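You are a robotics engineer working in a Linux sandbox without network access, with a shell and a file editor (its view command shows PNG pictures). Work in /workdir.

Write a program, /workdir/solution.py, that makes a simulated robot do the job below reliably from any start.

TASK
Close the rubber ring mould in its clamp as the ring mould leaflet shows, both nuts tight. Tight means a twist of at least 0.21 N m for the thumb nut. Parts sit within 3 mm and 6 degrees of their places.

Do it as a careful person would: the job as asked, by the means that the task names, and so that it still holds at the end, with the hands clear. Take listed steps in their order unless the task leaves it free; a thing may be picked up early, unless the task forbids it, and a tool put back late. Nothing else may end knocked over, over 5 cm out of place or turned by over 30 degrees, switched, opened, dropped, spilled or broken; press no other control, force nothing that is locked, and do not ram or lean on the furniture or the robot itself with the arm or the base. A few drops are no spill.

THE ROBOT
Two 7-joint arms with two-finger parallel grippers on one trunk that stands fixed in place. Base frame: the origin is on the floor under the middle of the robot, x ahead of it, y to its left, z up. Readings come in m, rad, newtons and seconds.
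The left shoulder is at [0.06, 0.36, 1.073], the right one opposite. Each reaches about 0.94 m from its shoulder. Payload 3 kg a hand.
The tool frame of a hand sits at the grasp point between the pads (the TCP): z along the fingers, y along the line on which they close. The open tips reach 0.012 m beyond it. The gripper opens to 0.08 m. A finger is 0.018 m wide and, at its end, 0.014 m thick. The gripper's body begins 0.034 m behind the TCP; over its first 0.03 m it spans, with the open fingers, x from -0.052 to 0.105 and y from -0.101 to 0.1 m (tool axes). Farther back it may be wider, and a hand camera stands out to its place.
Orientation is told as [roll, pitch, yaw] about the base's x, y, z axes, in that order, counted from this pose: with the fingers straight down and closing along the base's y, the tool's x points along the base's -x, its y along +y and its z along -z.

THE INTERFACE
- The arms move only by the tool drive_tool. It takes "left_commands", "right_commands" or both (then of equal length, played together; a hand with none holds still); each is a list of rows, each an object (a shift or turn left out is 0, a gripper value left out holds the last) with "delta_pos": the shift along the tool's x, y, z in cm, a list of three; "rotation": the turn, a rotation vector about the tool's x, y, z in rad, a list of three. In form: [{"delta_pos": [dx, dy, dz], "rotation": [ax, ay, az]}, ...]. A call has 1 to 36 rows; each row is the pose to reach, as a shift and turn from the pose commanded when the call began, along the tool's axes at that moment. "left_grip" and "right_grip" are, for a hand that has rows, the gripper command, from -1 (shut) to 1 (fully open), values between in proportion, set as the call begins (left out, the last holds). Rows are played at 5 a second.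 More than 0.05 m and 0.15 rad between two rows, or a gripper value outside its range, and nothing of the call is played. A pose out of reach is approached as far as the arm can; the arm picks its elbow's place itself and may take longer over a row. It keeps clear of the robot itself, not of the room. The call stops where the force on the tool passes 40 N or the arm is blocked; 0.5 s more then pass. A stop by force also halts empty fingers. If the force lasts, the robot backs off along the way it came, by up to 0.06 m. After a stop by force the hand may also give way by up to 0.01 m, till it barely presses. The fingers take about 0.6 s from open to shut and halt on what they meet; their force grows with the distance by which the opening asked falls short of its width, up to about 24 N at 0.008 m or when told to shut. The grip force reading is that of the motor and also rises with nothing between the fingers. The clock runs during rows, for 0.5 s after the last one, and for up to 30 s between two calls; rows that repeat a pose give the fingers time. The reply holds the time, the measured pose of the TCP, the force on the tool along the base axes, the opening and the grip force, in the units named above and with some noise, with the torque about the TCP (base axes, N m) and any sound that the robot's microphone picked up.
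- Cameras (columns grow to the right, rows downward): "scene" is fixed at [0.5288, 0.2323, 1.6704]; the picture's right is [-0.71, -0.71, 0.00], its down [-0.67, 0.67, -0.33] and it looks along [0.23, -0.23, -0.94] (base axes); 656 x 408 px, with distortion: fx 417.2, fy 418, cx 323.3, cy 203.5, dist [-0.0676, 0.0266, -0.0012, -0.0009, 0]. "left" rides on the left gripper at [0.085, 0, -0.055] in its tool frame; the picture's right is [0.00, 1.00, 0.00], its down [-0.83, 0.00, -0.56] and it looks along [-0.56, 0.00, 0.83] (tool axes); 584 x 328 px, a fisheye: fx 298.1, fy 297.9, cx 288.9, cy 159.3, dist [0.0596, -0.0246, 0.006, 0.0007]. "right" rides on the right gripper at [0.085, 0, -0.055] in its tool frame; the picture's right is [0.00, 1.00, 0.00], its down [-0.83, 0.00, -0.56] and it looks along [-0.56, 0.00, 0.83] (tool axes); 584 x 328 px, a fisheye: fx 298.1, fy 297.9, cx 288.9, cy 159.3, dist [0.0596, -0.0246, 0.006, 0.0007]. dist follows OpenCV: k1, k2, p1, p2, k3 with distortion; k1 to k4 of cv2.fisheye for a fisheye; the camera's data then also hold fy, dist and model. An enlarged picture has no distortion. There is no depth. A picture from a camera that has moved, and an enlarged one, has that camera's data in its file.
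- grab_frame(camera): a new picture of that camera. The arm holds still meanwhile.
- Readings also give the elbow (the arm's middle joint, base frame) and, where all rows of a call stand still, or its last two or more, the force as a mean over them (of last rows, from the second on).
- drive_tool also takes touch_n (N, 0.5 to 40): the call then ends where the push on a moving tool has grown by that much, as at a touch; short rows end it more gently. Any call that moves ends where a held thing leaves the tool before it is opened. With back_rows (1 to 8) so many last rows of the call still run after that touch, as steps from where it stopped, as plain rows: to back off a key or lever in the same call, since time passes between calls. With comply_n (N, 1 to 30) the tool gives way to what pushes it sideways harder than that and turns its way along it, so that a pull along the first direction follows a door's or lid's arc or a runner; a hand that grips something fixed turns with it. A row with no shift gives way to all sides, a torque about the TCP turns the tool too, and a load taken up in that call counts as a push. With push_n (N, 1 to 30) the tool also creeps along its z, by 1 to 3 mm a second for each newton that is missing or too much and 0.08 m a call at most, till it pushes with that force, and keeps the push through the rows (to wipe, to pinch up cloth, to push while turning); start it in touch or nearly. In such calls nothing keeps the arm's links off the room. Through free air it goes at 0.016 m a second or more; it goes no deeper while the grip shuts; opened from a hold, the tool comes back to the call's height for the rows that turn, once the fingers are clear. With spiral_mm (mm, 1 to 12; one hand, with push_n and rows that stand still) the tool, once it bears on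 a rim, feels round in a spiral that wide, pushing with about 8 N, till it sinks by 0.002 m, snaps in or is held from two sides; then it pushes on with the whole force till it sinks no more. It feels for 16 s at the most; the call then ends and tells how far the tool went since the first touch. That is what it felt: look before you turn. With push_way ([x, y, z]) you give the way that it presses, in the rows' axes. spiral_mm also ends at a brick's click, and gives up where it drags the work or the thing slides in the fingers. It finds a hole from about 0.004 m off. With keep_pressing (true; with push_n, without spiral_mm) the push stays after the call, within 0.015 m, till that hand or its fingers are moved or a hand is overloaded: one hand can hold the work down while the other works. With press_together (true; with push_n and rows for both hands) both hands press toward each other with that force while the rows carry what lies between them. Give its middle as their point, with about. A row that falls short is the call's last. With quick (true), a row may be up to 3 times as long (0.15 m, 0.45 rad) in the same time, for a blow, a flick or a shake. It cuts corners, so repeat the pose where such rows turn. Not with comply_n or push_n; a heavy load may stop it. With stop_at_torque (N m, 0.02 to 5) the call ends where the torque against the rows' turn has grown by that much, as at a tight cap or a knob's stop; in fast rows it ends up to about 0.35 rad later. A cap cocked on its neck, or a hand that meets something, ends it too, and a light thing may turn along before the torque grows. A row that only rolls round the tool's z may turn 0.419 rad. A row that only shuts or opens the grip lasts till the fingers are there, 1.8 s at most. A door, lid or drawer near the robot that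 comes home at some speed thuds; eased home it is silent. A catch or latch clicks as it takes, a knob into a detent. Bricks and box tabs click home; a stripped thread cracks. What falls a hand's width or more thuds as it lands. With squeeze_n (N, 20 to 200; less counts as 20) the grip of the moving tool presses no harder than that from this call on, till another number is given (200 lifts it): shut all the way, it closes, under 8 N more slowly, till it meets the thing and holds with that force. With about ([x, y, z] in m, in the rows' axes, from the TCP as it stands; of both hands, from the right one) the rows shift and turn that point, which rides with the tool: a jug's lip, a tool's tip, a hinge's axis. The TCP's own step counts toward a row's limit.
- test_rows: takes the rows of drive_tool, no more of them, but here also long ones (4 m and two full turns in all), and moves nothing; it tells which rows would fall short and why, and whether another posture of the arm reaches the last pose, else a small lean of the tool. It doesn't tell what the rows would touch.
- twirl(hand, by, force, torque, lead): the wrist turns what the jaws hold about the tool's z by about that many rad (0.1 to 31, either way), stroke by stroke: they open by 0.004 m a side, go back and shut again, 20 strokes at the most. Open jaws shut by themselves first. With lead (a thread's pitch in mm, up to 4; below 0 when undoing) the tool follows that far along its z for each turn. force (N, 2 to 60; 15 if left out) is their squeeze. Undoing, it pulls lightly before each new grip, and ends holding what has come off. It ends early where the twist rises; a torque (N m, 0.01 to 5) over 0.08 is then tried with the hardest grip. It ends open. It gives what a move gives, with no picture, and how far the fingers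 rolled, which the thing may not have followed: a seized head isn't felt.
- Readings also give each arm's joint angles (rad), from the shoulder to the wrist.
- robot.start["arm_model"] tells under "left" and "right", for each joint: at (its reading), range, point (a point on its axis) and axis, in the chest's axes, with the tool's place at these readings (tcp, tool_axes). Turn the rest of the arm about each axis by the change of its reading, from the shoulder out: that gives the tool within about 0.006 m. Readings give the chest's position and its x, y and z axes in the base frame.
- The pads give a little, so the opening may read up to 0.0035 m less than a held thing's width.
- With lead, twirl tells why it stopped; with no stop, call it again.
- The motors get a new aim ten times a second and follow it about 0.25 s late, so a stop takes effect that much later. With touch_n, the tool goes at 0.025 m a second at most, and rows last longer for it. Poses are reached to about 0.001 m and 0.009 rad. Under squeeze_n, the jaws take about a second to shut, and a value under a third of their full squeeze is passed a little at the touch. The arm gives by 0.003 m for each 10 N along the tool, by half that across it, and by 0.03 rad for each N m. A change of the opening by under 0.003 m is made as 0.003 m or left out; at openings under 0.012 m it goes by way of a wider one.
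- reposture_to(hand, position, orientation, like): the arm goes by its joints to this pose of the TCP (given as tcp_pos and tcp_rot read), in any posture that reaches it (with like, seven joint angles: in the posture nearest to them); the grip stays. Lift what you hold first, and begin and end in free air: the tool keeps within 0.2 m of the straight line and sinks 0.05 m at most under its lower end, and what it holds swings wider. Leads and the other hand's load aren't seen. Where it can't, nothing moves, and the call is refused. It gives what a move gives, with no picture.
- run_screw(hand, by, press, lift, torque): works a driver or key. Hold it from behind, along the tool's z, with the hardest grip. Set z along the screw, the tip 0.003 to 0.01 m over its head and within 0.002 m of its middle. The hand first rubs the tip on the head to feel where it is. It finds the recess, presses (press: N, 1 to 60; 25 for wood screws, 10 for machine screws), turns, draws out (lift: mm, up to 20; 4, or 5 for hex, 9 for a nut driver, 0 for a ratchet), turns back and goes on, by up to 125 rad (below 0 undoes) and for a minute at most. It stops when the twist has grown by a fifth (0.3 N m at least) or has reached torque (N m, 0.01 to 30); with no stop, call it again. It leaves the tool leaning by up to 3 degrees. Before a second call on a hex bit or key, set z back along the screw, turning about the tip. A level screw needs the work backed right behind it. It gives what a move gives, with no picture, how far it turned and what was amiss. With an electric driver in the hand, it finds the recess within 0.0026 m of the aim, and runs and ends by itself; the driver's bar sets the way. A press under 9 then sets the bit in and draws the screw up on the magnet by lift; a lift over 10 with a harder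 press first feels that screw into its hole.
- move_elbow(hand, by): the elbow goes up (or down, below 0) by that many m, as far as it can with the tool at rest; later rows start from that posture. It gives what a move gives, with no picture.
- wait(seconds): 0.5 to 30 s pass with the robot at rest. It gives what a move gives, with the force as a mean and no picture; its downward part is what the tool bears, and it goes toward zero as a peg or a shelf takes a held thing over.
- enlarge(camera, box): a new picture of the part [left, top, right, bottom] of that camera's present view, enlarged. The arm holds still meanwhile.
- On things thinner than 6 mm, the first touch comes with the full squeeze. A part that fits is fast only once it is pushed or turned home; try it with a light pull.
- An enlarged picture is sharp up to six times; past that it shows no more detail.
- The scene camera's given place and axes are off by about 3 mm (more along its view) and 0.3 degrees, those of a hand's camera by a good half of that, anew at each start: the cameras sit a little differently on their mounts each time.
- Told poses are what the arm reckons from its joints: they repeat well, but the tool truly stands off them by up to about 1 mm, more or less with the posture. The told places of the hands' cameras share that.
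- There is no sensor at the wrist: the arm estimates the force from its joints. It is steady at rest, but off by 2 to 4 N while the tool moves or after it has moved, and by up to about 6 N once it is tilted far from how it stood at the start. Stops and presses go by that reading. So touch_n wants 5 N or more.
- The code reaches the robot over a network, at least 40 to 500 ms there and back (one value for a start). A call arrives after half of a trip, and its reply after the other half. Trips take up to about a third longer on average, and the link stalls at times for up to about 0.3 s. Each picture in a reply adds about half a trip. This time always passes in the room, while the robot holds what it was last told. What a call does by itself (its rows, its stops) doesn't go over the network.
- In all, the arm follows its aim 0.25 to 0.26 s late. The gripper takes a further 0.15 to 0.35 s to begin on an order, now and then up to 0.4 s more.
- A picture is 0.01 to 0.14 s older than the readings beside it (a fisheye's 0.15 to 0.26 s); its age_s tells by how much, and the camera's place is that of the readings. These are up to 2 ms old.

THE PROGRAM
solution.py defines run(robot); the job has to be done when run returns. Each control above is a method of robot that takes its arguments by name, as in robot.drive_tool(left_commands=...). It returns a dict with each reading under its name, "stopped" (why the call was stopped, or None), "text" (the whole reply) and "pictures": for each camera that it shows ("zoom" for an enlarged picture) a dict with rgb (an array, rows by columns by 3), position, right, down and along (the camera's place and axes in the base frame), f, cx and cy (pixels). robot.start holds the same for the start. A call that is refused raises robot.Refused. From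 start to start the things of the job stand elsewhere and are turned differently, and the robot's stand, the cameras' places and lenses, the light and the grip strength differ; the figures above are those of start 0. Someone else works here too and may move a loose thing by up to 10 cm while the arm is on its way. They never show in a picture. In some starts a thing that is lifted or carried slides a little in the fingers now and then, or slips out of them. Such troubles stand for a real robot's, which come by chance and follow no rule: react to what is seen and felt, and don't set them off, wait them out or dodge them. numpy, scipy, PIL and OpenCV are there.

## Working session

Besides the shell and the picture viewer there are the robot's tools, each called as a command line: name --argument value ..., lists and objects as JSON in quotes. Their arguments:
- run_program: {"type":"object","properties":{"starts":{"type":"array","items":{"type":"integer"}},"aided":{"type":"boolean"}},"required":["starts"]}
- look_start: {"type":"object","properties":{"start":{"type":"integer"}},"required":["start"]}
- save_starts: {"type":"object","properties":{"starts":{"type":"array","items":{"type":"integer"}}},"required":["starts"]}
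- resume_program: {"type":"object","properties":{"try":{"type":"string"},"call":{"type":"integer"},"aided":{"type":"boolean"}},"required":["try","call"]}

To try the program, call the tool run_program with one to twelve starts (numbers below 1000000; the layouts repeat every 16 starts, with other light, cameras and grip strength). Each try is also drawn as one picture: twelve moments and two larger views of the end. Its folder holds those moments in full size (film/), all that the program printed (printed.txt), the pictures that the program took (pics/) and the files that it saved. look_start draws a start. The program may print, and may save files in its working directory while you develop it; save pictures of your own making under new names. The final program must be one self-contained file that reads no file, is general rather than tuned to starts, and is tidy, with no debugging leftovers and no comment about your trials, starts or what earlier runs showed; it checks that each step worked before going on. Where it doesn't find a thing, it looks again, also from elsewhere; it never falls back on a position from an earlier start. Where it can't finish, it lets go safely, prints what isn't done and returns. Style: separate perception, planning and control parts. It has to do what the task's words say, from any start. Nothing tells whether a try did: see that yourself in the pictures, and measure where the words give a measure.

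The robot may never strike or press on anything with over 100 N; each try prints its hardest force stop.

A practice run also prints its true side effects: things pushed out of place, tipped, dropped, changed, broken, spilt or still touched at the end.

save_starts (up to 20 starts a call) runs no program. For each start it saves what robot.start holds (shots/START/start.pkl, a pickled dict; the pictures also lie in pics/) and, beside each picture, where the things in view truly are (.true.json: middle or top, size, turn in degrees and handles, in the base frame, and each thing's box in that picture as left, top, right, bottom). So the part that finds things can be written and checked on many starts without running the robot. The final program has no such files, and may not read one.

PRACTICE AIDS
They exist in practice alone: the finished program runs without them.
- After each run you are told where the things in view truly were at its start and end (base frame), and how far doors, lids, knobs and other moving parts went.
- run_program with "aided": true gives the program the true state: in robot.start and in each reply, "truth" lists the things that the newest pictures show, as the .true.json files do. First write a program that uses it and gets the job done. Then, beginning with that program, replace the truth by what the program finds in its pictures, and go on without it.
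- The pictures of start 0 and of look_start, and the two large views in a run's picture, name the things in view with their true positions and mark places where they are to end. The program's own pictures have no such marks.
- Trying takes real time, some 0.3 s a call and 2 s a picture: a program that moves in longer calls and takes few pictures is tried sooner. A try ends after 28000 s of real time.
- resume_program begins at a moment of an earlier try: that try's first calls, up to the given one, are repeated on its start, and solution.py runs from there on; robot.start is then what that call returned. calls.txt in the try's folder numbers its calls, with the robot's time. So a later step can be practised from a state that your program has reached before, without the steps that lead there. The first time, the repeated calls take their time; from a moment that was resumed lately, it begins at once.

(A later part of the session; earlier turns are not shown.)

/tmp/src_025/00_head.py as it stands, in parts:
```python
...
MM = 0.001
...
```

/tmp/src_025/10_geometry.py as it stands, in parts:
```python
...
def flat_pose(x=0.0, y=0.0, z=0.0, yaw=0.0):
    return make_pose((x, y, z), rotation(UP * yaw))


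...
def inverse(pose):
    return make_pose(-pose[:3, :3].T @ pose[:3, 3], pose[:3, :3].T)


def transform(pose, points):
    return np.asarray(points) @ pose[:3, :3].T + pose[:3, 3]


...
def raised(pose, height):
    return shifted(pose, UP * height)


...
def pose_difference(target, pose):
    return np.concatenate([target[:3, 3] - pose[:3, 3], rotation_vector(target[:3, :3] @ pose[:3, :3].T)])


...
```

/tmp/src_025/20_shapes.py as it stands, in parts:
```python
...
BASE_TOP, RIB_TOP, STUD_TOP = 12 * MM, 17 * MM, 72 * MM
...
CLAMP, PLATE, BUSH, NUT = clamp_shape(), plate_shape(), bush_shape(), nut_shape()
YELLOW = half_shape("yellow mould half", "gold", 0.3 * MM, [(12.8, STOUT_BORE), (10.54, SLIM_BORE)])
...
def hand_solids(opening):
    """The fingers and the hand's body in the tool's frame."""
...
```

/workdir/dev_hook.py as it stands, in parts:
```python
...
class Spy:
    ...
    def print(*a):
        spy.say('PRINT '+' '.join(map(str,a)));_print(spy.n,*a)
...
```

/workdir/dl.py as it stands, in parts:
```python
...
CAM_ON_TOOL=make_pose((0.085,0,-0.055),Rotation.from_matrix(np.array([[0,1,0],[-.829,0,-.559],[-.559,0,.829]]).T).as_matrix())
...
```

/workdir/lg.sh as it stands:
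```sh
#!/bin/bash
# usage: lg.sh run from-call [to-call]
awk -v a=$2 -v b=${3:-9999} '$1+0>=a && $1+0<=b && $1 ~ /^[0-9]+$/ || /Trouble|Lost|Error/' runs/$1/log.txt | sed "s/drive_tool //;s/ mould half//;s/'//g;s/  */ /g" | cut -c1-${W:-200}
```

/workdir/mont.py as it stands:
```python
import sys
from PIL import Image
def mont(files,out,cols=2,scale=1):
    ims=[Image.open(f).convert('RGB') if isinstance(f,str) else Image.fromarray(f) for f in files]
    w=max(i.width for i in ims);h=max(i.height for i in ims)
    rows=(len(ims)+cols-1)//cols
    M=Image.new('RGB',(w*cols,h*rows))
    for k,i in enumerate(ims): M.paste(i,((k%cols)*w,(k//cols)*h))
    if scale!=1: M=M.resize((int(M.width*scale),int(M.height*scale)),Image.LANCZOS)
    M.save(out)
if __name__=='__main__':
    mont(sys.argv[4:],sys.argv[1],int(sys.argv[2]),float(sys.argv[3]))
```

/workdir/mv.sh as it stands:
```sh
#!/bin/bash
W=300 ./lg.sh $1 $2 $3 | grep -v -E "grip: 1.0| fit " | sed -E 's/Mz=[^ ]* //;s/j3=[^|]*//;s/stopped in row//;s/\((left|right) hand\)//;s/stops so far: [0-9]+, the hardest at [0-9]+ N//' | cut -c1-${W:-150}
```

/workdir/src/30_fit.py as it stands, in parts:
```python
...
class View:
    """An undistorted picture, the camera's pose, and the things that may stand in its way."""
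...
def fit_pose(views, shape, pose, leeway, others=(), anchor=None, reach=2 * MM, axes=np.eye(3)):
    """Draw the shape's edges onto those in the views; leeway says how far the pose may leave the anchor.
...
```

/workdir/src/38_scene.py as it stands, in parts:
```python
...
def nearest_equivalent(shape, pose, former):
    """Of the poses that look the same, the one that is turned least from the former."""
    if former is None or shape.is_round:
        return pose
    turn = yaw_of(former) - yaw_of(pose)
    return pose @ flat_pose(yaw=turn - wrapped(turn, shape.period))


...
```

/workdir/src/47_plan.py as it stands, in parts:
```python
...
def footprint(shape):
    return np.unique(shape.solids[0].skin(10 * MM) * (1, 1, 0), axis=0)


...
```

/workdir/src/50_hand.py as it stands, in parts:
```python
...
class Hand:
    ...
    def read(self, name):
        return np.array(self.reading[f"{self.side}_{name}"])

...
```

View /workdir/runs/029_start64/film.png

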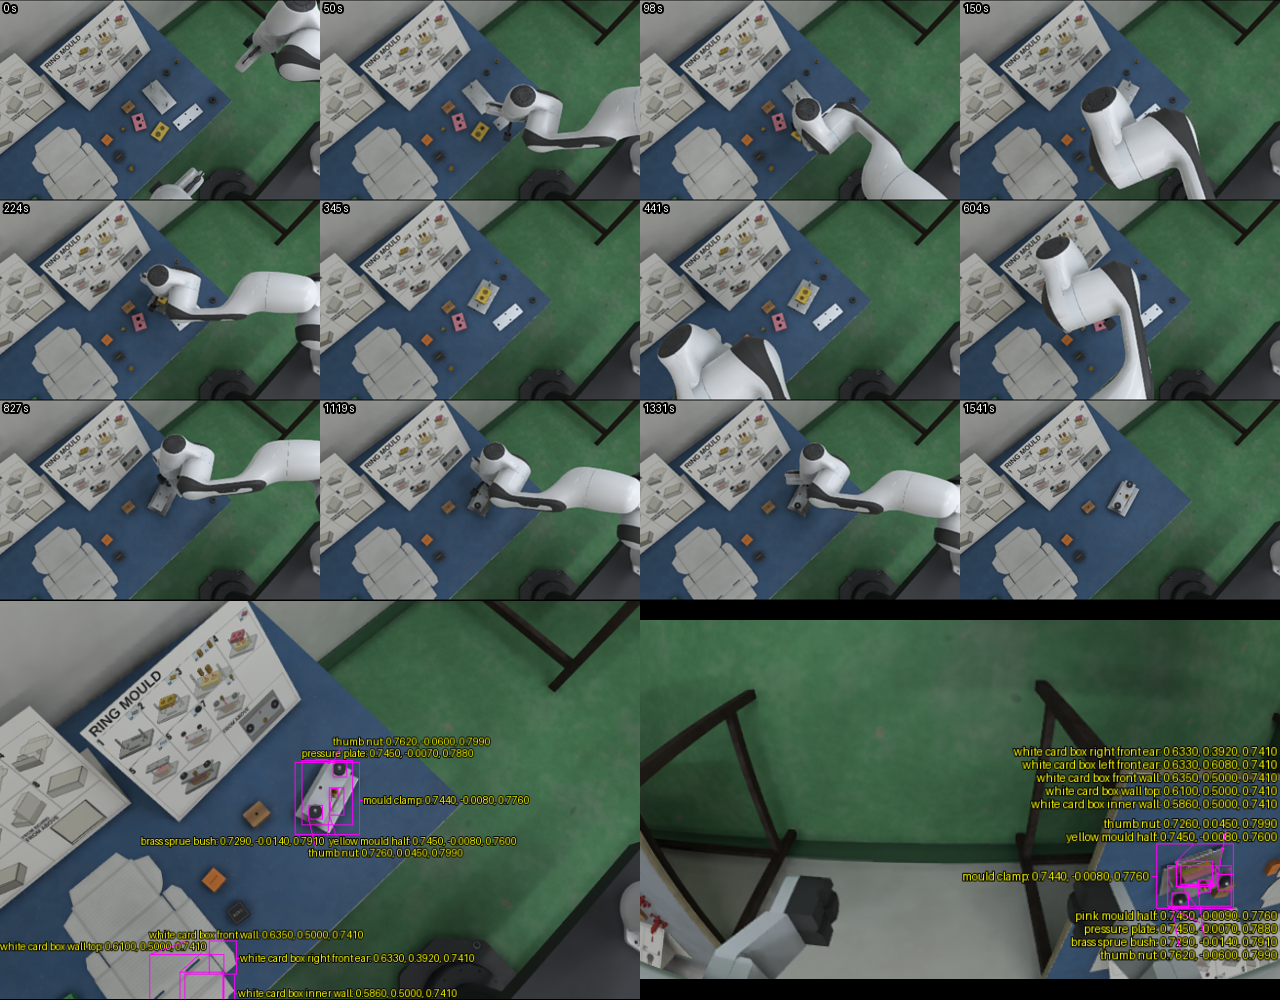

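```bash
cd /workdir; W=170 ./mv.sh 029_start64 195 290 | grep -v -E "repost|line_up|push_home"; W=170 ./mv.sh 029_start64 445 470
```

```text
195 517 survey -> [clamp]
195 517 PRINT Set back: the clamp was not found.
206 551 survey -> []
208 563 INPLACE yellow False mounted=False [(np.float64(1.2), 0.54), (np.float64(2.7), 0.55), (np.float64(2.7), 0.55)]
208 563 carry_out clamp left cost=8.0 host=None tilt=[0.0, 0.0]
209 568 l n=11 {left_grip: 0.75} p=[747.9 -6.6 845.7] F=[-1.4 -0.9 0.1] w=69.8 | 
211 571 l n=9 {} p=[748.4 -7.1 776.5] F=[ 0.2 -0.4 0.6] w=69.8 | 
212 572 l n=4 {touch_n: 7.0} p=[748.1 -7.5 765.5] F=[-0.1 0.4 -0.4] w=69.8 | 
213 574 l n=1 {left_grip: -1.0} p=[748.1 -7.5 765.7] F=[ 0.1 0.2 -0.3] w=62.0 | 
214 576 l n=4 {} p=[748.9 -7.7 781.4] F=[ -0.9 -0.2 -13.2] w=62.0 | 
215 577 l n=14 {} p=[739.8 3.6 802.1] F=[ 0. -0.8 1.7] w=0.0 |  3 : the held thing left the tool; the commanded pose is now the measured one
215 577 PRINT Set back: the part slipped out of the fingers.
216 579 l n=1 {left_grip: -0.8} p=[739.8 3.7 801.3] F=[-0.2 -0.8 0.1] w=8.1 | 
217 582 l n=7 {} p=[739.7 3.7 844.5] F=[ 1. -0.6 -0.5] w=8.1 | 
228 604 survey -> []
230 616 INPLACE yellow False mounted=False [(np.float64(2.0), 0.45), (np.float64(2.2), 0.5), (np.float64(2.3), 0.49)]
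230 616 carry_out clamp left cost=7.7 host=None tilt=[0.0, 0.0]
231 621 l n=11 {left_grip: 0.75} p=[744.3 -0.7 846.5] F=[0.6 0.2 0.8] w=70.1 | 
233 624 l n=9 {} p=[744.3 0.4 776.2] F=[0.2 0.3 0.9] w=70.1 | 
234 626 l n=4 {touch_n: 7.0} p=[744.1 -0.5 766.1] F=[ 0.1 -0.1 0.7] w=70.1 | 
235 628 l n=1 {left_grip: -1.0} p=[743.9 -0.6 766. ] F=[0.3 0.3 0.5] w=62.0 | 
236 629 l n=4 {} p=[744.4 -0.1 781. ] F=[ 0.1 -0.2 0.7] w=0.0 |  4 : the held thing left the tool; the commanded pose is now the measured one
236 629 PRINT Set back: the part slipped out of the fingers.
237 630 l n=1 {left_grip: -0.8} p=[744.3 -0.4 781.1] F=[0.4 0.1 0.5] w=8.1 | 
238 633 l n=9 {} p=[744.7 -0.1 844.4] F=[ 0.1 -0.1 -1. ] w=8.1 | 
249 655 survey -> []
251 667 INPLACE yellow True mounted=True [(np.float64(0.1), 1.0), (np.float64(0.1), 1.0), (np.float64(0.2), 1.0)]
251 667 carry_out stout core left cost=1.7 host=yellow tilt=[0.2, 0.2]
252 671 l n=12 {left_grip: -0.31} p=[607.1 303.5 809.2] F=[-0.7 -0.1 0.1] w=27.9 | 
253 671 IDENT stout core True [(stout core, array([607. , 303. , 740.4]), 0, ), (slim core, array([759.1, 221.6, 740.4]), 0, ), (sprue bush, array([ 836.3, -176.3, 740.3]
254 673 l n=4 {} p=[606.9 302.4 782.3] F=[ 0.4 -0.6 -0.5] w=27.9 | 
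255 675 l n=6 {touch_n: 7.0} p=[607.5 303.4 763.7] F=[-0.2 -0.1 1.3] w=27.9 | 
256 676 l n=1 {left_grip: -1.0} p=[607.4 303.3 763.7] F=[-0.4 -0.1 1.2] w=18.6 | 
257 678 l n=4 {} p=[607.8 303.4 778.8] F=[-0.3 -0.7 -1.4] w=18.6 | 
258 683 l n=21 {} p=[775.3 31.5 834.3] F=[ 0.9 1. -0.8] w=18.6 | 
260 686 l n=7 {} p=[751.1 -24.2 805.8] F=[ 0.6 -1.5 -0.9] w=18.6 | 
261 686 MEAS slid=[-0.2 -0.3 -0.1] off=[-0.4 -1. 22.3] r=[0.2 0. 0.1]
262 687 l n=3 {} p=[751.5 -22.4 797. ] F=[-0.5 0.8 0.2] w=18.6 | 
263 689 l n=6 {touch_n: 7.0} p=[751.8 -23.5 790.6] F=[-1.1 0.1 0.8] w=18.6 |  5 : TOUCH
264 690 l n=5 {push_n: 12.0} p=[752.1 -23.4 790. ] F=[-2.5 0.7 10.7] w=18.6 | 
265 690 MEAS slid=[-0.4 0.3 0.7] off=[-0.4 0.2 7.2] r=[-0.2 0.3 0.1]
266 697 l n=5 {push_n: 14.0, spiral_mm: 3} p=[749.3 -22.4 783.6] F=[ 0.8 -0.1 0.4] w=18.6 | the left tool went since the first touch: [-0.0027, 0.0007, 0.0005]  5 : it sa
267 697 MEAS slid=[ 0.8 -0.4 0. ] off=[0.2 0.3 0.4] r=[-0. -0.9 0.6]
267 697 let_go 
268 700 l n=12 {left_grip: -0.46} p=[748.5 -23.1 783.6] F=[ 0.7 -0.6 0.9] w=21.7 | 
269 701 l n=1 {left_grip: -0.31} p=[748.5 -23.1 783.6] F=[ 0.8 -0.6 0.9] w=27.6 | 
270 704 l n=8 {} p=[748.5 -23.3 828.6] F=[ 0.3 -0.5 0.5] w=27.6 | 
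271 704 INPLACE stout core True mounted=True [(np.float64(0.2), 0.9), (np.float64(2.2), 0.56), (np.float64(5.7), 0.38), (np.float64(5.7), 0.38)]
271 704 carry_out slim core left cost=0.2 host=yellow tilt=[0.0, 0.0]
272 707 l n=12 {left_grip: -0.43} p=[758.8 221.9 807.6] F=[-1.4 0. 0.9] w=22.6 | 
274 709 l n=4 {} p=[758.4 221.1 780.1] F=[ 0. -1.1 -0.7] w=22.6 | 
275 711 l n=6 {touch_n: 7.0} p=[758.2 220.2 762.7] F=[ 0. -0.5 1.7] w=22.6 | 
276 712 l n=1 {left_grip: -1.0} p=[758.4 220.3 763. ] F=[ 0.2 -0.1 1.2] w=13.9 | 
277 714 l n=4 {} p=[758.1 220.4 778. ] F=[-0.9 1.3 -0.6] w=13.9 | 
278 719 l n=20 {} p=[707. -51.4 831.4] F=[ 0.4 -0.2 0.5] w=13.9 | 
280 721 l n=8 {} p=[737.6 8.7 805.8] F=[-0.7 -0.5 -0.4] w=13.9 | 
281 721 MEAS slid=[-0.3 0.2 -0.3] off=[-0.9 0.7 23. ] r=[ 0.6 -0.3 0.1]
282 723 l n=3 {} p=[738.5 7.7 795.8] F=[ 0.3 -0.2 -0.7] w=13.9 | 
283 724 l n=6 {touch_n: 7.0} p=[739.2 8.3 789.5] F=[ 0.7 0.1 -1.2] w=13.9 |  4 : TOUCH
284 726 l n=5 {push_n: 12.0} p=[739.6 7.8 782.5] F=[-3. 2.8 9.6] w=13.9 | 
285 726 MEAS slid=[ 0.3 -0.1 0.3] off=[ 0.6 -0. 0.1] r=[-0.1 0. 0.1]
285 726 let_go 
286 730 l n=12 {left_grip: -0.57} p=[739.6 7.6 782.7] F=[-0.4 1.3 -0.3] w=17.0 | 
287 731 l n=1 {left_grip: -0.43} p=[739.6 7.6 782.7] F=[-0.4 1.3 -0.3] w=22.9 | 
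288 733 l n=8 {} p=[738.5 8. 820.9] F=[0. 0.5 0.1] w=22.9 | 
289 735 l n=3 {} p=[739.8 7.4 827.2] F=[-0.9 0.2 -0.6] w=22.9 | 
290 735 INPLACE slim core True mounted=True [(np.float64(0.9), 0.85), (np.float64(0.9), 0.85), (np.float64(3.7), 0.57), (np.float64(3.7), 0.58)]
290 735 carry_out pink left cost=1.2 host=yellow mould half tilt=[0.0, 0.0]
445 1501 r n=4 {} p=[ 835. -176. 790.2] F=[ 0.1 -1.4 -0.9] w=14.9 | 
446 1506 r n=17 {} p=[730.1 -12.9 857.7] F=[ 1. -0.7 1.5] w=14.9 | 
448 1508 r n=3 {} p=[728.8 -13.7 842.7] F=[ 0.2 -1.8 0.9] w=14.9 | 
449 1508 MEAS slid=[ 0.7 -0.4 0.1] off=[ 0.5 -0.1 34.4] r=[-0.5 -0.4 0. ]
449 1508 push_home 
450 1509 r n=3 {} p=[727.7 -14.1 833.5] F=[ 1.1 0. -0.1] w=14.9 | 
451 1512 r n=10 {touch_n: 7.0} p=[729.5 -13.2 815.2] F=[ 3.5 -0.6 1.4] w=14.9 |  9 : TOUCH
452 1513 r n=5 {push_n: 12.0} p=[729.8 -13.5 812.1] F=[-1.7 -0.9 10. ] w=14.6 | 
453 1513 MEAS slid=[-1.1 -0.2 0.3] off=[0.4 0.3 4.5] r=[ 0.3 0.6 -1.8]
453 1513 let_go 
454 1517 r n=12 {right_grip: -0.54} p=[729.8 -13.5 811.9] F=[0.1 0. 0.5] w=17.7 | 
455 1519 r n=1 {right_grip: -0.4} p=[729.8 -13.5 811.9] F=[0. 0. 0.4] w=23.9 | 
456 1521 r n=8 {} p=[729. -13.7 850.3] F=[ 0.9 1. -0.4] w=23.9 | 
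457 1522 r n=3 {} p=[730.3 -13.9 857.3] F=[ 0.5 -0.9 0.9] w=23.9 | 
457 1522 press_from_above 
458 1524 r n=1 {right_grip: -1.0} p=[730.2 -13.9 857.2] F=[ 0.6 -0.9 0.9] w=0.0 | 
459 1525 r n=4 {} p=[734.7 -11.2 832.8] F=[ 0.6 -1.7 1. ] w=0.0 | 
460 1531 r n=25 {touch_n: 30.0} p=[736.7 -11.4 821.6] F=[-1.7 -2.2 21.6] w=0.0 | 
461 1533 r n=8 {} p=[735.4 -12. 852.8] F=[ 0.8 -0.4 -1.5] w=0.0 | 
462 1534 r n=3 {} p=[737.2 -11.9 866.6] F=[ 0.2 -1.9 0.6] w=0.0 | 
463 1534 INPLACE sprue bush True mounted=True [(np.float64(1.3), 0.91), (np.float64(1.3), 0.91), (np.float64(1.4), 0.91), (np.float64(3.4), 0.47)]
463 1534 withdraw 
465 1541 reposture_to r n=0 {hand: right, position: [0.3801, -0.5, 1.073], orientation: [0.0, 0.0, 0.0], like: [-0.41, -0.5, 0.0, 2.5, 0.0, 1.1, -0.41]} p=[ 380.1 -500. 1
465 1541 PRINT The mould is closed and both nuts are tight.
```

```bash
cd /workdir; for r in 69 70 79; do n=$(grep -m1 " slide" runs/029_start$r/log.txt | awk '{print $1}'); W=170 ./lg.sh 029_start$r $n $((n+12)) | sed -E 's/j3=[^|]*//' | grep -v -E "fit (yel|pin|press)"; echo; done
```

```text
 34 92 MOUNT [ 0.5 1.1 -0. ] [-0.4 0.1 -0.1] z=740.4 sup=1.00
 34 92 calibrate -> None
 34 92 slide 
 35 105 r n=36 {right_grip: 0.75} p=[725.2 -18. 845.4] F=[-1.2 2. 0.7] Mz=-0.01 w=69.9 | 
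 36 107 r n=5 {right_grip: 0.75} p=[734.2 -29.6 846.1] F=[-0.2 1.8 1.5] Mz=-0.01 w=69.9 | 
 37 107 fit clamp v1 sup=0.89 d=[ 1.4 -0.5 -0.1] r=[ 0. -0. -0.2] 
 38 110 r n=9 {} p=[735. -30.8 777. ] F=[1.1 1.8 2.4] Mz=0.02 w=69.9 | 
 39 111 r n=4 {touch_n: 7.0} p=[735.1 -30.1 766.6] F=[0.8 1.9 1.8] Mz=0.07 w=69.9 | 
 40 113 r n=1 {right_grip: -1.0} p=[734.9 -30.3 766.6] F=[1.3 2.1 2.3] Mz=0.08 w=61.9 | 
 41 117 r n=18 {} p=[675.1 -30.5 764.7] F=[6.8 2.5 0.1] Mz=0.22 w=61.9 | 
 41 117 let_go 
 42 119 r n=1 {right_grip: 0.75} p=[675.1 -30.5 764.8] F=[ 0.8 1.8 -0.7] Mz=0.11 w=69.9 | 
 43 122 r n=8 {} p=[673.6 -29.9 811.3] F=[ 1.3 2. -0.7] Mz=-0.08 w=69.9 | 
 44 124 r n=7 {} p=[673.6 -29.1 846.1] F=[ 1.6 1.3 -0.2] Mz=0.18 w=69.9 | 
 45 124 fit clamp v1 sup=0.67 d=[ 3.9 -1.3 1.2] r=[ 0. -0. -0.2] 
 45 124 read_label 
 46 127 r n=12 {right_grip: 1.0} p=[677.6 35.8 859.3] F=[0.7 1.6 0. ] Mz=-0.10 w=79.8 | 

 38 107 MOUNT [ 1.5 -0.3 -2.2] [ 0.2 0.6 -0. ] z=740.9 sup=1.00
 38 107 calibrate -> None
 38 107 slide 
 39 117 l n=20 {left_grip: 1.0} p=[ 381.6 501.1 1072.3] F=[-1.2 -1.4 1.3] Mz=-0.21 w=80.0 | 
 40 120 reposture_to l n=0 {hand: left, position: [0.3801, 0.5001, 1.0729], orientation: [0.0, 0.0, 0.0], like: [-0.41, -0.5, 0.0, 2.5, 0.0, 1.1, -0.41]} p=[ 380.3 500.3 
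 41 124 r n=20 {right_grip: 0.75} p=[751.2 -23.9 844.9] F=[0.4 0.6 0.8] Mz=0.00 w=69.7 | 
 42 124 fit clamp v1 sup=0.89 d=[ 0.6 -0.3 -0. ] r=[ 0. 0. -0.1] 
 43 128 r n=9 {} p=[751.9 -22. 777.2] F=[-0.2 0.6 -0.4] Mz=0.00 w=69.7 | 
 44 129 r n=4 {touch_n: 7.0} p=[751. -21.8 767.1] F=[0.4 1.2 0.8] Mz=0.17 w=69.7 | 
 45 131 r n=1 {right_grip: -1.0} p=[751.1 -22.2 766.9] F=[0.3 1.3 0.7] Mz=0.21 w=61.7 | 
 46 140 r n=36 {} p=[733.6 -41.2 766.7] F=[-4.1 0.9 0.7] Mz=-0.60 w=48.8 | 
 46 140 let_go 
 47 141 r n=1 {right_grip: 0.75} p=[733.7 -40.7 767.2] F=[-0.7 3.8 0.3] Mz=0.00 w=69.7 | 
 48 143 r n=8 {} p=[734.5 -41.2 811.6] F=[ 0.1 1.2 -1.7] Mz=-0.07 w=69.7 | 
 48 143 PRINT Set back: the part slipped out of the fingers.
 49 144 r n=1 {right_grip: 0.94} p=[734.5 -41.2 811.6] F=[ 0.1 1.3 -1.6] Mz=-0.07 w=77.7 | 
 50 147 r n=7 {} p=[734.3 -41.3 845.3] F=[ 1. 0.9 -1.4] Mz=-0.01 w=77.7 | 

 50 144 MOUNT [ 0.4 -1.3 1.9] [1.4 0. 0. ] z=740.4 sup=0.99
 50 144 MOUNT [ 0.4 -1.3 2. ] [1.3 0.2 0.1] z=740.4 sup=0.65
 50 144 calibrate -> None
 50 144 slide 
 51 156 r n=25 {right_grip: 0.75} p=[792.4 -67.1 846. ] F=[-1. -1.3 1.1] Mz=-0.17 w=70.0 | 
 52 156 fit clamp v1 sup=0.79 d=[ 2.8 -0.9 0.2] r=[-0. 0. -0.] 
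 53 159 r n=9 {} p=[795.7 -67.9 776.8] F=[ 0.4 1.2 -0.2] Mz=0.06 w=70.0 | 
 54 160 r n=4 {touch_n: 7.0} p=[794.8 -67.6 765.8] F=[ 0.7 -0.8 0.3] Mz=0.06 w=70.0 | 
 55 162 r n=1 {right_grip: -1.0} p=[794.6 -67.6 765.5] F=[ 4. -1.7 1.4] Mz=-0.17 w=61.8 | 
 56 167 r n=21 {} p=[770.4 -40. 764.7] F=[ 1.7 -3.6 -0.2] Mz=-0.53 w=63.7 | 
 56 167 let_go 
 57 169 r n=1 {right_grip: 0.75} p=[770.4 -38.8 765.7] F=[0.2 0.6 0.4] Mz=0.01 w=69.5 | 
 58 172 r n=8 {} p=[770.3 -39. 810.9] F=[-0.5 -2.7 0.4] Mz=-0.29 w=69.5 | 
 59 174 r n=7 {} p=[770.9 -38.5 846.1] F=[-0.3 -2.6 0.1] Mz=-0.20 w=69.5 | 
 60 174 fit clamp v1 sup=0.22 d=[ 0.2 -1.9 0.5] r=[ 0. 0. -0.1] 
 60 174 PRINT Set back: the clamp is not where it was.
 61 179 r n=20 {right_grip: 1.0} p=[ 379.1 -499.4 1073.2] F=[ 0.3 -1.5 -1.1] Mz=-0.17 w=79.5 | 
 62 181 reposture_to r n=0 {hand: right, position: [0.3799, -0.4998, 1.0729], orientation: [0.0, 0.0, 0.0], like: [-0.41, -0.5, 0.0, 2.5, 0.0, 1.1, -0.41]} p=[ 379.9 -499
```

```bash
cd /workdir; for r in 69 70 79; do n=$(grep "carry_out sprue" runs/029_start$r/log.txt | tail -1| awk '{print $1}'); W=170 ./mv.sh 029_start$r $n 999 | grep -E "carry_out|touch_n|push_n|MEAS|INPLACE"; echo; done; cat bushlog.py
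```

```text
251 1050 carry_out sprue bush left cost=0.0 host=pink tilt=[0.0, 0.0]
257 1065 l n=7 {touch_n: 7.0} p=[641.9 184.9 773.5] F=[1.9 0.1 1.2] w=24.2 | 
263 1074 MEAS slid=[-0.3 0.5 0.1] off=[ 0.1 1.1 35.5] r=[0.8 0.6 0.3]
265 1078 l n=10 {touch_n: 7.0} p=[692.8 -19.6 824.5] F=[ 0.5 0.7 -1. ] w=15.1 |  4 : TOUCH
266 1079 l n=5 {push_n: 12.0} p=[693.3 -19.3 805. ] F=[-4.5 1.4 7.8] w=15.1 | 
267 1079 MEAS slid=[-0.3 -0. 0.7] off=[-1.2 -0.1 0.7] r=[0. 0.1 0.5]
274 1097 l n=25 {touch_n: 30.0} p=[694.8 -19.2 817.9] F=[-5.1 4.5 23.7] w=0.0 | 
277 1101 INPLACE sprue bush True mounted=True [(np.float64(-0.3), 0.97), (np.float64(-0.2), 0.97), (np.float64(2.3), 0.52), (np.float64(2.4), 0.51)]

267 1132 carry_out sprue bush left cost=3.8 host=pink tilt=[0.35, 0.35]
272 1147 l n=7 {touch_n: 7.0} p=[868.9 130.8 775.9] F=[-2.4 1. 1.7] w=24.3 | 
278 1156 MEAS slid=[-0. -0.5 -0.1] off=[-0.7 -1.1 34.6] r=[-0.7 0. 0.3]
280 1160 l n=10 {touch_n: 7.0} p=[701.4 -14. 816.1] F=[-4.6 2.6 5.7] w=14.6 |  9 : TOUCH
281 1162 l n=5 {push_n: 12.0} p=[701.4 -14.2 815.5] F=[-3.9 1.2 12. ] w=14.6 | 
282 1162 MEAS slid=[-0.8 0.5 0.1] off=[ 1.2 -0.1 7. ] r=[-0.2 0.2 -0.4]
289 1180 l n=25 {touch_n: 30.0} p=[707. -16.1 825.1] F=[-6.8 4.4 26. ] w=0.0 | 
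290 1184 l n=17 {push_n: 30.0} p=[705.3 -15.7 819.4] F=[-9. 4. 30.8] w=0.0 | 
293 1188 INPLACE sprue bush True mounted=True [(np.float64(-0.7), 0.89), (np.float64(-0.6), 0.89), (np.float64(1.2), 0.52), (np.float64(7.6), 0.25)]

274 1143 carry_out sprue bush left cost=4.9 host=pink tilt=[0.5, 0.5]
278 1154 l n=7 {touch_n: 7.0} p=[874.5 101.1 776.4] F=[-0.1 -0.2 2.3] w=24.1 | 
284 1164 MEAS slid=[ 0.1 -0. 0.6] off=[-0.6 0.3 35.3] r=[ 1.1 -0.3 -0.3]
286 1169 l n=10 {touch_n: 7.0} p=[786.3 -31.7 816. ] F=[-3.5 2. 1.2] w=14.5 |  9 : TOUCH
287 1171 l n=5 {push_n: 12.0} p=[786.4 -31.5 815.2] F=[-7. 4.9 11.9] w=14.5 | 
288 1171 MEAS slid=[-0. -0. 0.1] off=[ 0.6 -0.2 7. ] r=[-0.1 -0.1 -0.5]
295 1189 l n=25 {touch_n: 30.0} p=[789.6 -32.2 823.8] F=[-4.6 4.7 21. ] w=0.0 | 
296 1193 l n=17 {push_n: 30.0} p=[789.3 -32.5 819.9] F=[-10.1 6. 30.2] w=0.0 | 
299 1197 INPLACE sprue bush True mounted=True [(np.float64(-2.5), 0.98), (np.float64(-2.3), 0.98), (np.float64(-2.1), 0.98), (np.float64(5.1), 0.53)]

import re,sys,glob
name=sys.argv[1]
for r in sys.argv[2:]:
  for d in sorted(glob.glob(f'runs/{r}*')):
    on=False;out=[]
    for l in open(d+'/log.txt'):
        if 'carry_out' in l:
            if on and out: print(d[5:],' '.join(out))
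            on=name in l and 'host=None' not in l;out=[]
            if on: out=[l.split()[0], re.search('tilt=.*',l).group(0)]
        elif on:
            if 'MEAS' in l:
                o=re.search(r'off=\[(.*?)\] r=\[(.*?)\]',l);a=[float(x) for x in o.group(1).split()];b=[float(x) for x in o.group(2).split()]
                out.append(f"({a[0]:.1f},{a[1]:.1f},{a[2]:.1f}|{(b[0]**2+b[1]**2)**.5:.0f}°)")
            elif 'push_n' in l:
                F=[float(x) for x in re.search(r'F=\[(.*?)\]',l).group(1).split()]
                out.append(('S' if 'spiral' in l else 'P'+re.search(r"push_n': (\d+)",l).group(1))+f"f{(F[0]**2+F[1]**2)**.5:.0f}"+('!' if 'limit' in l else ''))
            elif 'INPLACE' in l: out.append('IN'+re.search(r'(True|False)',l).group(1)[0]+re.search(r'\[\((?:np.float64\()?([-0-9.]+)',l).group(1))
            elif 'PRINT' in l: out.append('##'+l.split('PRINT')[1].strip()[10:40]);on=False;print(d[5:],' '.join(out)[:520])
    if on and out: print(d[5:],' '.join(out)[:520])
```

```bash
cd /workdir; python - <<'E'
import glob,re,numpy as np
for name in('yellow','pink','pressure','stout','slim'):
    print(name)
    out=[]
    for f in sorted(glob.glob('runs/0*/log.txt')):
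        if f.split('/')[1][:3]<'020': continue
        L=open(f).read().split('\n');cur=None;last=None
        for l in L:
            if 'carry_out' in l: cur=name in l.split('cost')[0] and 'host=None' not in l
            if 'MEAS' in l: last=l
            if 'let_go' in l and cur and last:
                off,r=[np.array(x.split(),float) for x in re.findall(r'\[([^\]]*)\]',last)[1:3]]
                out.append(f"{f.split('/')[1][9:]}:{off[2]:.1f}/{np.hypot(*r[:2]):.1f}")
            if 'INPLACE' in l and cur and out and '>' not in out[-1]:
                m=re.findall(r'float64\(([-\d.]+)\), ([\d.]+)',l)
                b=max(m,key=lambda x:float(x[1])) if m else ('?','?')
                out[-1]+=f">{b[0]}({b[1]})"
    print(' '.join(out))
E
```

```text
yellow
32:0.5/1.1 33:1.3/0.3 40:1.2/0.2 41:0.6/0.2 43:0.7/0.2 44:1.0/0.5 50:0.1/0.4>0.2(1.0) 51:0.5/0.2>-0.1(1.0) 52:0.7/0.4>0.4(1.0) 53:0.9/0.7>0.4(1.0) 54:0.2/0.1>0.2(1.0) 55:1.6/0.4>1.1(1.0) 56:0.7/0.1>0.9(1.0) 58:1.0/1.0>0.2(1.0) 59:0.9/0.5>0.3(1.0) 61:0.9/0.3>0.4(1.0) 62:0.6/0.2>0.4(1.0) 63:1.6/0.8>0.2(1.0) 64:2.3/3.6>2.8(0.49) 69:0.8/0.0>0.5(1.0) 70:0.4/0.2>0.2(1.0) 79:0.4/0.1>-0.1(1.0)
pink
32:-0.4/0.3 33:-0.1/0.1 41:1.3/1.0 43:0.5/1.0 44:0.1/0.1 50:-0.8/0.1>-0.0(1.0) 51:0.1/0.0>0.1(1.0) 52:0.2/0.1>0.2(1.0) 53:-0.3/0.1>-0.2(1.0) 54:-0.2/0.1>-0.1(0.99) 55:1.2/1.3>-0.1(0.99) 56:-0.3/0.1>0.2(0.96) 58:-0.5/0.2>0.0(0.99) 59:-0.2/0.1>-0.1(1.0) 61:1.2/0.8>-0.1(1.0) 62:1.4/0.8>-0.2(1.0) 63:1.3/1.3>-0.0(1.0) 64:-0.6/0.2>-0.1(0.99) 69:-0.3/0.0>0.1(1.0) 70:-0.3/0.3>-0.1(1.0) 79:-0.3/0.2>-0.3(1.0)
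pressure
32:0.8/0.1 33:-0.2/0.2 41:0.6/0.1 43:0.3/1.0 44:1.1/0.4 50:0.4/0.9>0.1(0.88) 51:0.1/0.3>0.0(0.86) 52:0.5/0.8>0.2(0.79) 53:1.0/0.9>0.5(0.98) 54:2.0/0.2>-0.0(0.86) 56:-0.2/0.2>0.8(0.97) 58:0.3/0.1>0.4(0.96) 59:-0.1/0.1>0.1(0.92) 61:0.2/0.3>-0.1(0.94) 62:-0.5/0.3>0.0(0.87) 63:0.5/0.8>-0.0(0.94) 64:1.1/0.5>0.0(0.97) 69:1.1/0.3>0.6(0.94) 70:-0.2/0.4>0.0(0.94) 79:1.6/0.4>-0.1(0.93)
stout
32:0.1/0.4 33:-0.4/0.2 41:0.3/0.3 43:-0.0/0.1 44:-0.1/0.4 50:-0.1/0.4>0.7(0.89) 51:0.7/0.2>0.7(0.8) 52:-0.4/0.3>0.9(0.81) 53:-0.1/0.3>0.5(0.93) 54:-1.0/0.1>0.6(0.84) 55:-0.3/0.4>0.1(0.88) 56:0.5/0.3>0.6(0.89) 58:0.6/0.3>0.5(0.92) 59:0.1/0.1>0.2(0.88) 61:-0.0/0.3>0.7(0.81) 62:-1.0/0.2>0.5(0.84) 63:-0.7/0.1>0.6(0.82) 64:0.4/0.9>0.2(0.9) 69:-0.3/0.4>0.5(0.92) 70:-1.0/0.2>0.3(0.87) 79:-0.3/0.3>0.5(0.82)
slim
32:-0.8/0.2 33:-0.2/0.2 41:-0.7/1.1 43:-0.3/0.2 44:-0.6/0.1 50:-0.5/0.1>0.2(0.82) 51:-0.5/0.1>0.7(0.75) 52:-0.7/0.6>0.3(0.82) 53:0.0/0.1>0.5(0.88) 54:-0.2/0.1>0.7(0.89) 55:-0.3/0.3>0.4(0.83) 56:-0.1/0.1>0.5(0.87) 58:-0.6/0.3>0.3(0.87) 59:-0.2/0.3>0.6(0.86) 61:-0.4/0.3>0.1(0.89) 62:-0.3/0.2>0.4(0.84) 63:-0.6/0.2>0.1(0.9) 64:0.1/0.1>0.9(0.85) 69:-0.4/0.2>0.6(0.91) 70:-0.6/0.4>0.2(0.87) 79:-1.0/0.2>0.1(0.89)
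```

```bash
cd /workdir; cat dl.py fv.py; python - <<'E'
from dl import *
F=pickle.load(open('runs/029_start64/fits.pkl','rb'))
for n in(90,92,94,208,230,251):
    fs=[f for f in F if f['n']==n]
    cl=[f for f in fs if f['name']=='clamp'];ye=[f for f in fs if 'yellow' in f['name']]
    if not ye: continue
    f=ye[0];v=View(dict(rgb=cv2.imdecode(f['jpg'],1),f=f['f'][0],fy=f['f'][1],cx=f['c'][0],cy=f['c'][1]),f['camera'],[(hand_solids(.058),f['camera']@inverse(CAM_ON_TOOL))])
    if cl: C=cl[-1]['p']
    place=C@flat_pose(z=BASE_TOP);place=nearest_equivalent(CLAMP,place,f['p0'])
    o=[(CLAMP.solids,C)]
    for lee in((2*MM,2*MM,2*MM,.1,.1,.1),):
      for gap in(0,2.5,5):
        p,s=fit_pose([v],YELLOW,raised(place,gap*MM),lee,o,reach=4*MM)
        print(n,gap,round(s,2),(pose_difference(p,place)[:3]*1e3).round(1),np.degrees(pose_difference(p,place)[3:]).round(1),round((transform(p,footprint(YELLOW))[:,2].max()-place[2,3])*1e3,1))
E
```

```text
import pickle,sys,glob,json,time
for f in sorted(glob.glob('/workdir/src/[0-4]*.py')): exec(compile(open(f).read(),f,'exec'))
from mont import mont
np.set_printoptions(precision=2,suppress=True,linewidth=170)
def cam(p):
    A=np.array([p['right'],p['down'],p['along']]).T; U,_,V=np.linalg.svd(A); return make_pose(p['position'],U@V)
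def draw(v,sh,pose,oth=(),im=None,col=(255,0,0)):
    im=v.rgb.copy() if im is None else im;e=visible_edges(v,sh,pose,oth)
    for p in v.project(transform(pose,e[:,:3])): cv2.circle(im,(int(p[0]*8),int(p[1]*8)),7,col,-1,cv2.LINE_AA,3)
    return im
NAMES={'yellow mould half':YELLOW,'pink mould half':PINK,'pressure plate':PLATE,'mould clamp':CLAMP,'slim brass core':SLIM,'stout brass core':STOUT,'brass sprue bush':BUSH,'thumb nut':NUT}
def truth(s):
    T={}
    for c in('scene','left','right'):
        for t in json.load(open(f'/workdir/shots/{s%16}/pics/000_{c}.true.json'))['things']: T[(t['name'],tuple(t['centre']))]=t
    return [(NAMES[t['name']],flat_pose(*t['centre'][:2],.74,np.radians(t['yaw']))) for t in T.values() if t['name'] in NAMES]

def survey_log(s):
    return pickle.load(open(glob.glob(f'/workdir/runs/00[89]_start{16+s}/log.pkl')[0],'rb'))[0]
def views_of(log): return [View(e['pic'],cam(e['pic']),[(hand_solids(e['width']),e['tool'])]) for e in log]
CAM_ON_TOOL=make_pose((0.085,0,-0.055),Rotation.from_matrix(np.array([[0,1,0],[-.829,0,-.559],[-.559,0,.829]]).T).as_matrix())
def run_views(run,width=0.08):
    out=[]
    for f in sorted(glob.glob(f'/workdir/runs/{run}/pics/*_zoom.png')):
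        j=json.load(open(f[:-3]+'json'));j['rgb']=cv2.imread(f)[...,::-1]
        c=cam(j);out.append(View(j,c,[(hand_solids(width),c@inverse(CAM_ON_TOOL))]))
    return out
import sys,pickle,cv2,numpy as np,glob
from mont import mont
def pic(e,raw=False):
    im=cv2.imdecode(e['jpg'],1).copy()
    if not raw:
        for p in e['px']: cv2.circle(im,(int(p[0]*8),int(p[1]*8)),8,(255,0,0),-1,cv2.LINE_AA,3)
    cv2.putText(im,f"{e['n']} {e['name']} {e['s']:.2f}",(5,18),0,.6,(255,255,255),2);return im
if __name__=='__main__':
    L=[]
    for a in sys.argv[1:]:
        run,ns=a.split(':');F=pickle.load(open(glob.glob(f'runs/{run}*/fits.pkl')[0] if '_' not in run else f'runs/{run}/fits.pkl','rb'))
        for n in ns.split(','):
            raw=n.endswith('r');n=n.rstrip('r');n,k=(n.split('.')+['0'])[:2]
            L.append(pic([e for e in F if e['n']==int(n)][int(k)],raw))
    mont(L,'v/a.png',min(3,len(L)),1 if len(L)<7 else .8)
90 0 1.0 [0.1 0.9 2.4] [ 3.8  0.9 -0.3] 5.0
90 2.5 1.0 [0.1 0.9 2.4] [ 3.8  0.9 -0.3] 5.0
90 5 1.0 [0.1 0.9 2.4] [ 3.8  0.9 -0.3] 5.0
92 0 0.99 [0.1 1.  2.6] [ 3.9  0.7 -0.1] 5.3
92 2.5 0.99 [0.  1.  2.6] [ 3.9  0.7 -0.1] 5.3
92 5 0.99 [0.  1.  2.7] [ 3.9  0.7 -0.1] 5.4
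94 0 0.92 [0.1 0.7 2.3] [ 3.7  1.1 -0.2] 4.7
94 2.5 0.92 [0.1 0.7 2.3] [ 3.6  1.1 -0.2] 4.7
94 5 0.92 [0.1 0.7 2.3] [ 3.6  1.1 -0.2] 4.7
208 0 0.99 [0.1 1.  2.2] [ 3.6  0.9 -0.3] 4.7
208 2.5 0.99 [0.1 1.  2.3] [ 3.6  0.9 -0.3] 4.7
208 5 0.99 [0.  1.  2.3] [ 3.6  0.9 -0.3] 4.7
230 0 1.0 [-2.  -0.7  2.2] [-2.2  5.1  0.4] 4.9
230 2.5 1.0 [-2.  -0.7  2.3] [-2.2  5.2  0.4] 4.9
230 5 1.0 [-2.1 -0.7  2.3] [-2.2  5.2  0.4] 4.9
251 0 1.0 [ 0.2 -0.5 -0.1] [-0.  -0.3 -0. ] 0.1
251 2.5 1.0 [ 0.2 -0.5 -0. ] [-0.  -0.2 -0. ] 0.2
251 5 1.0 [ 0.1 -0.5  0. ] [-0.  -0.2 -0. ] 0.2
```

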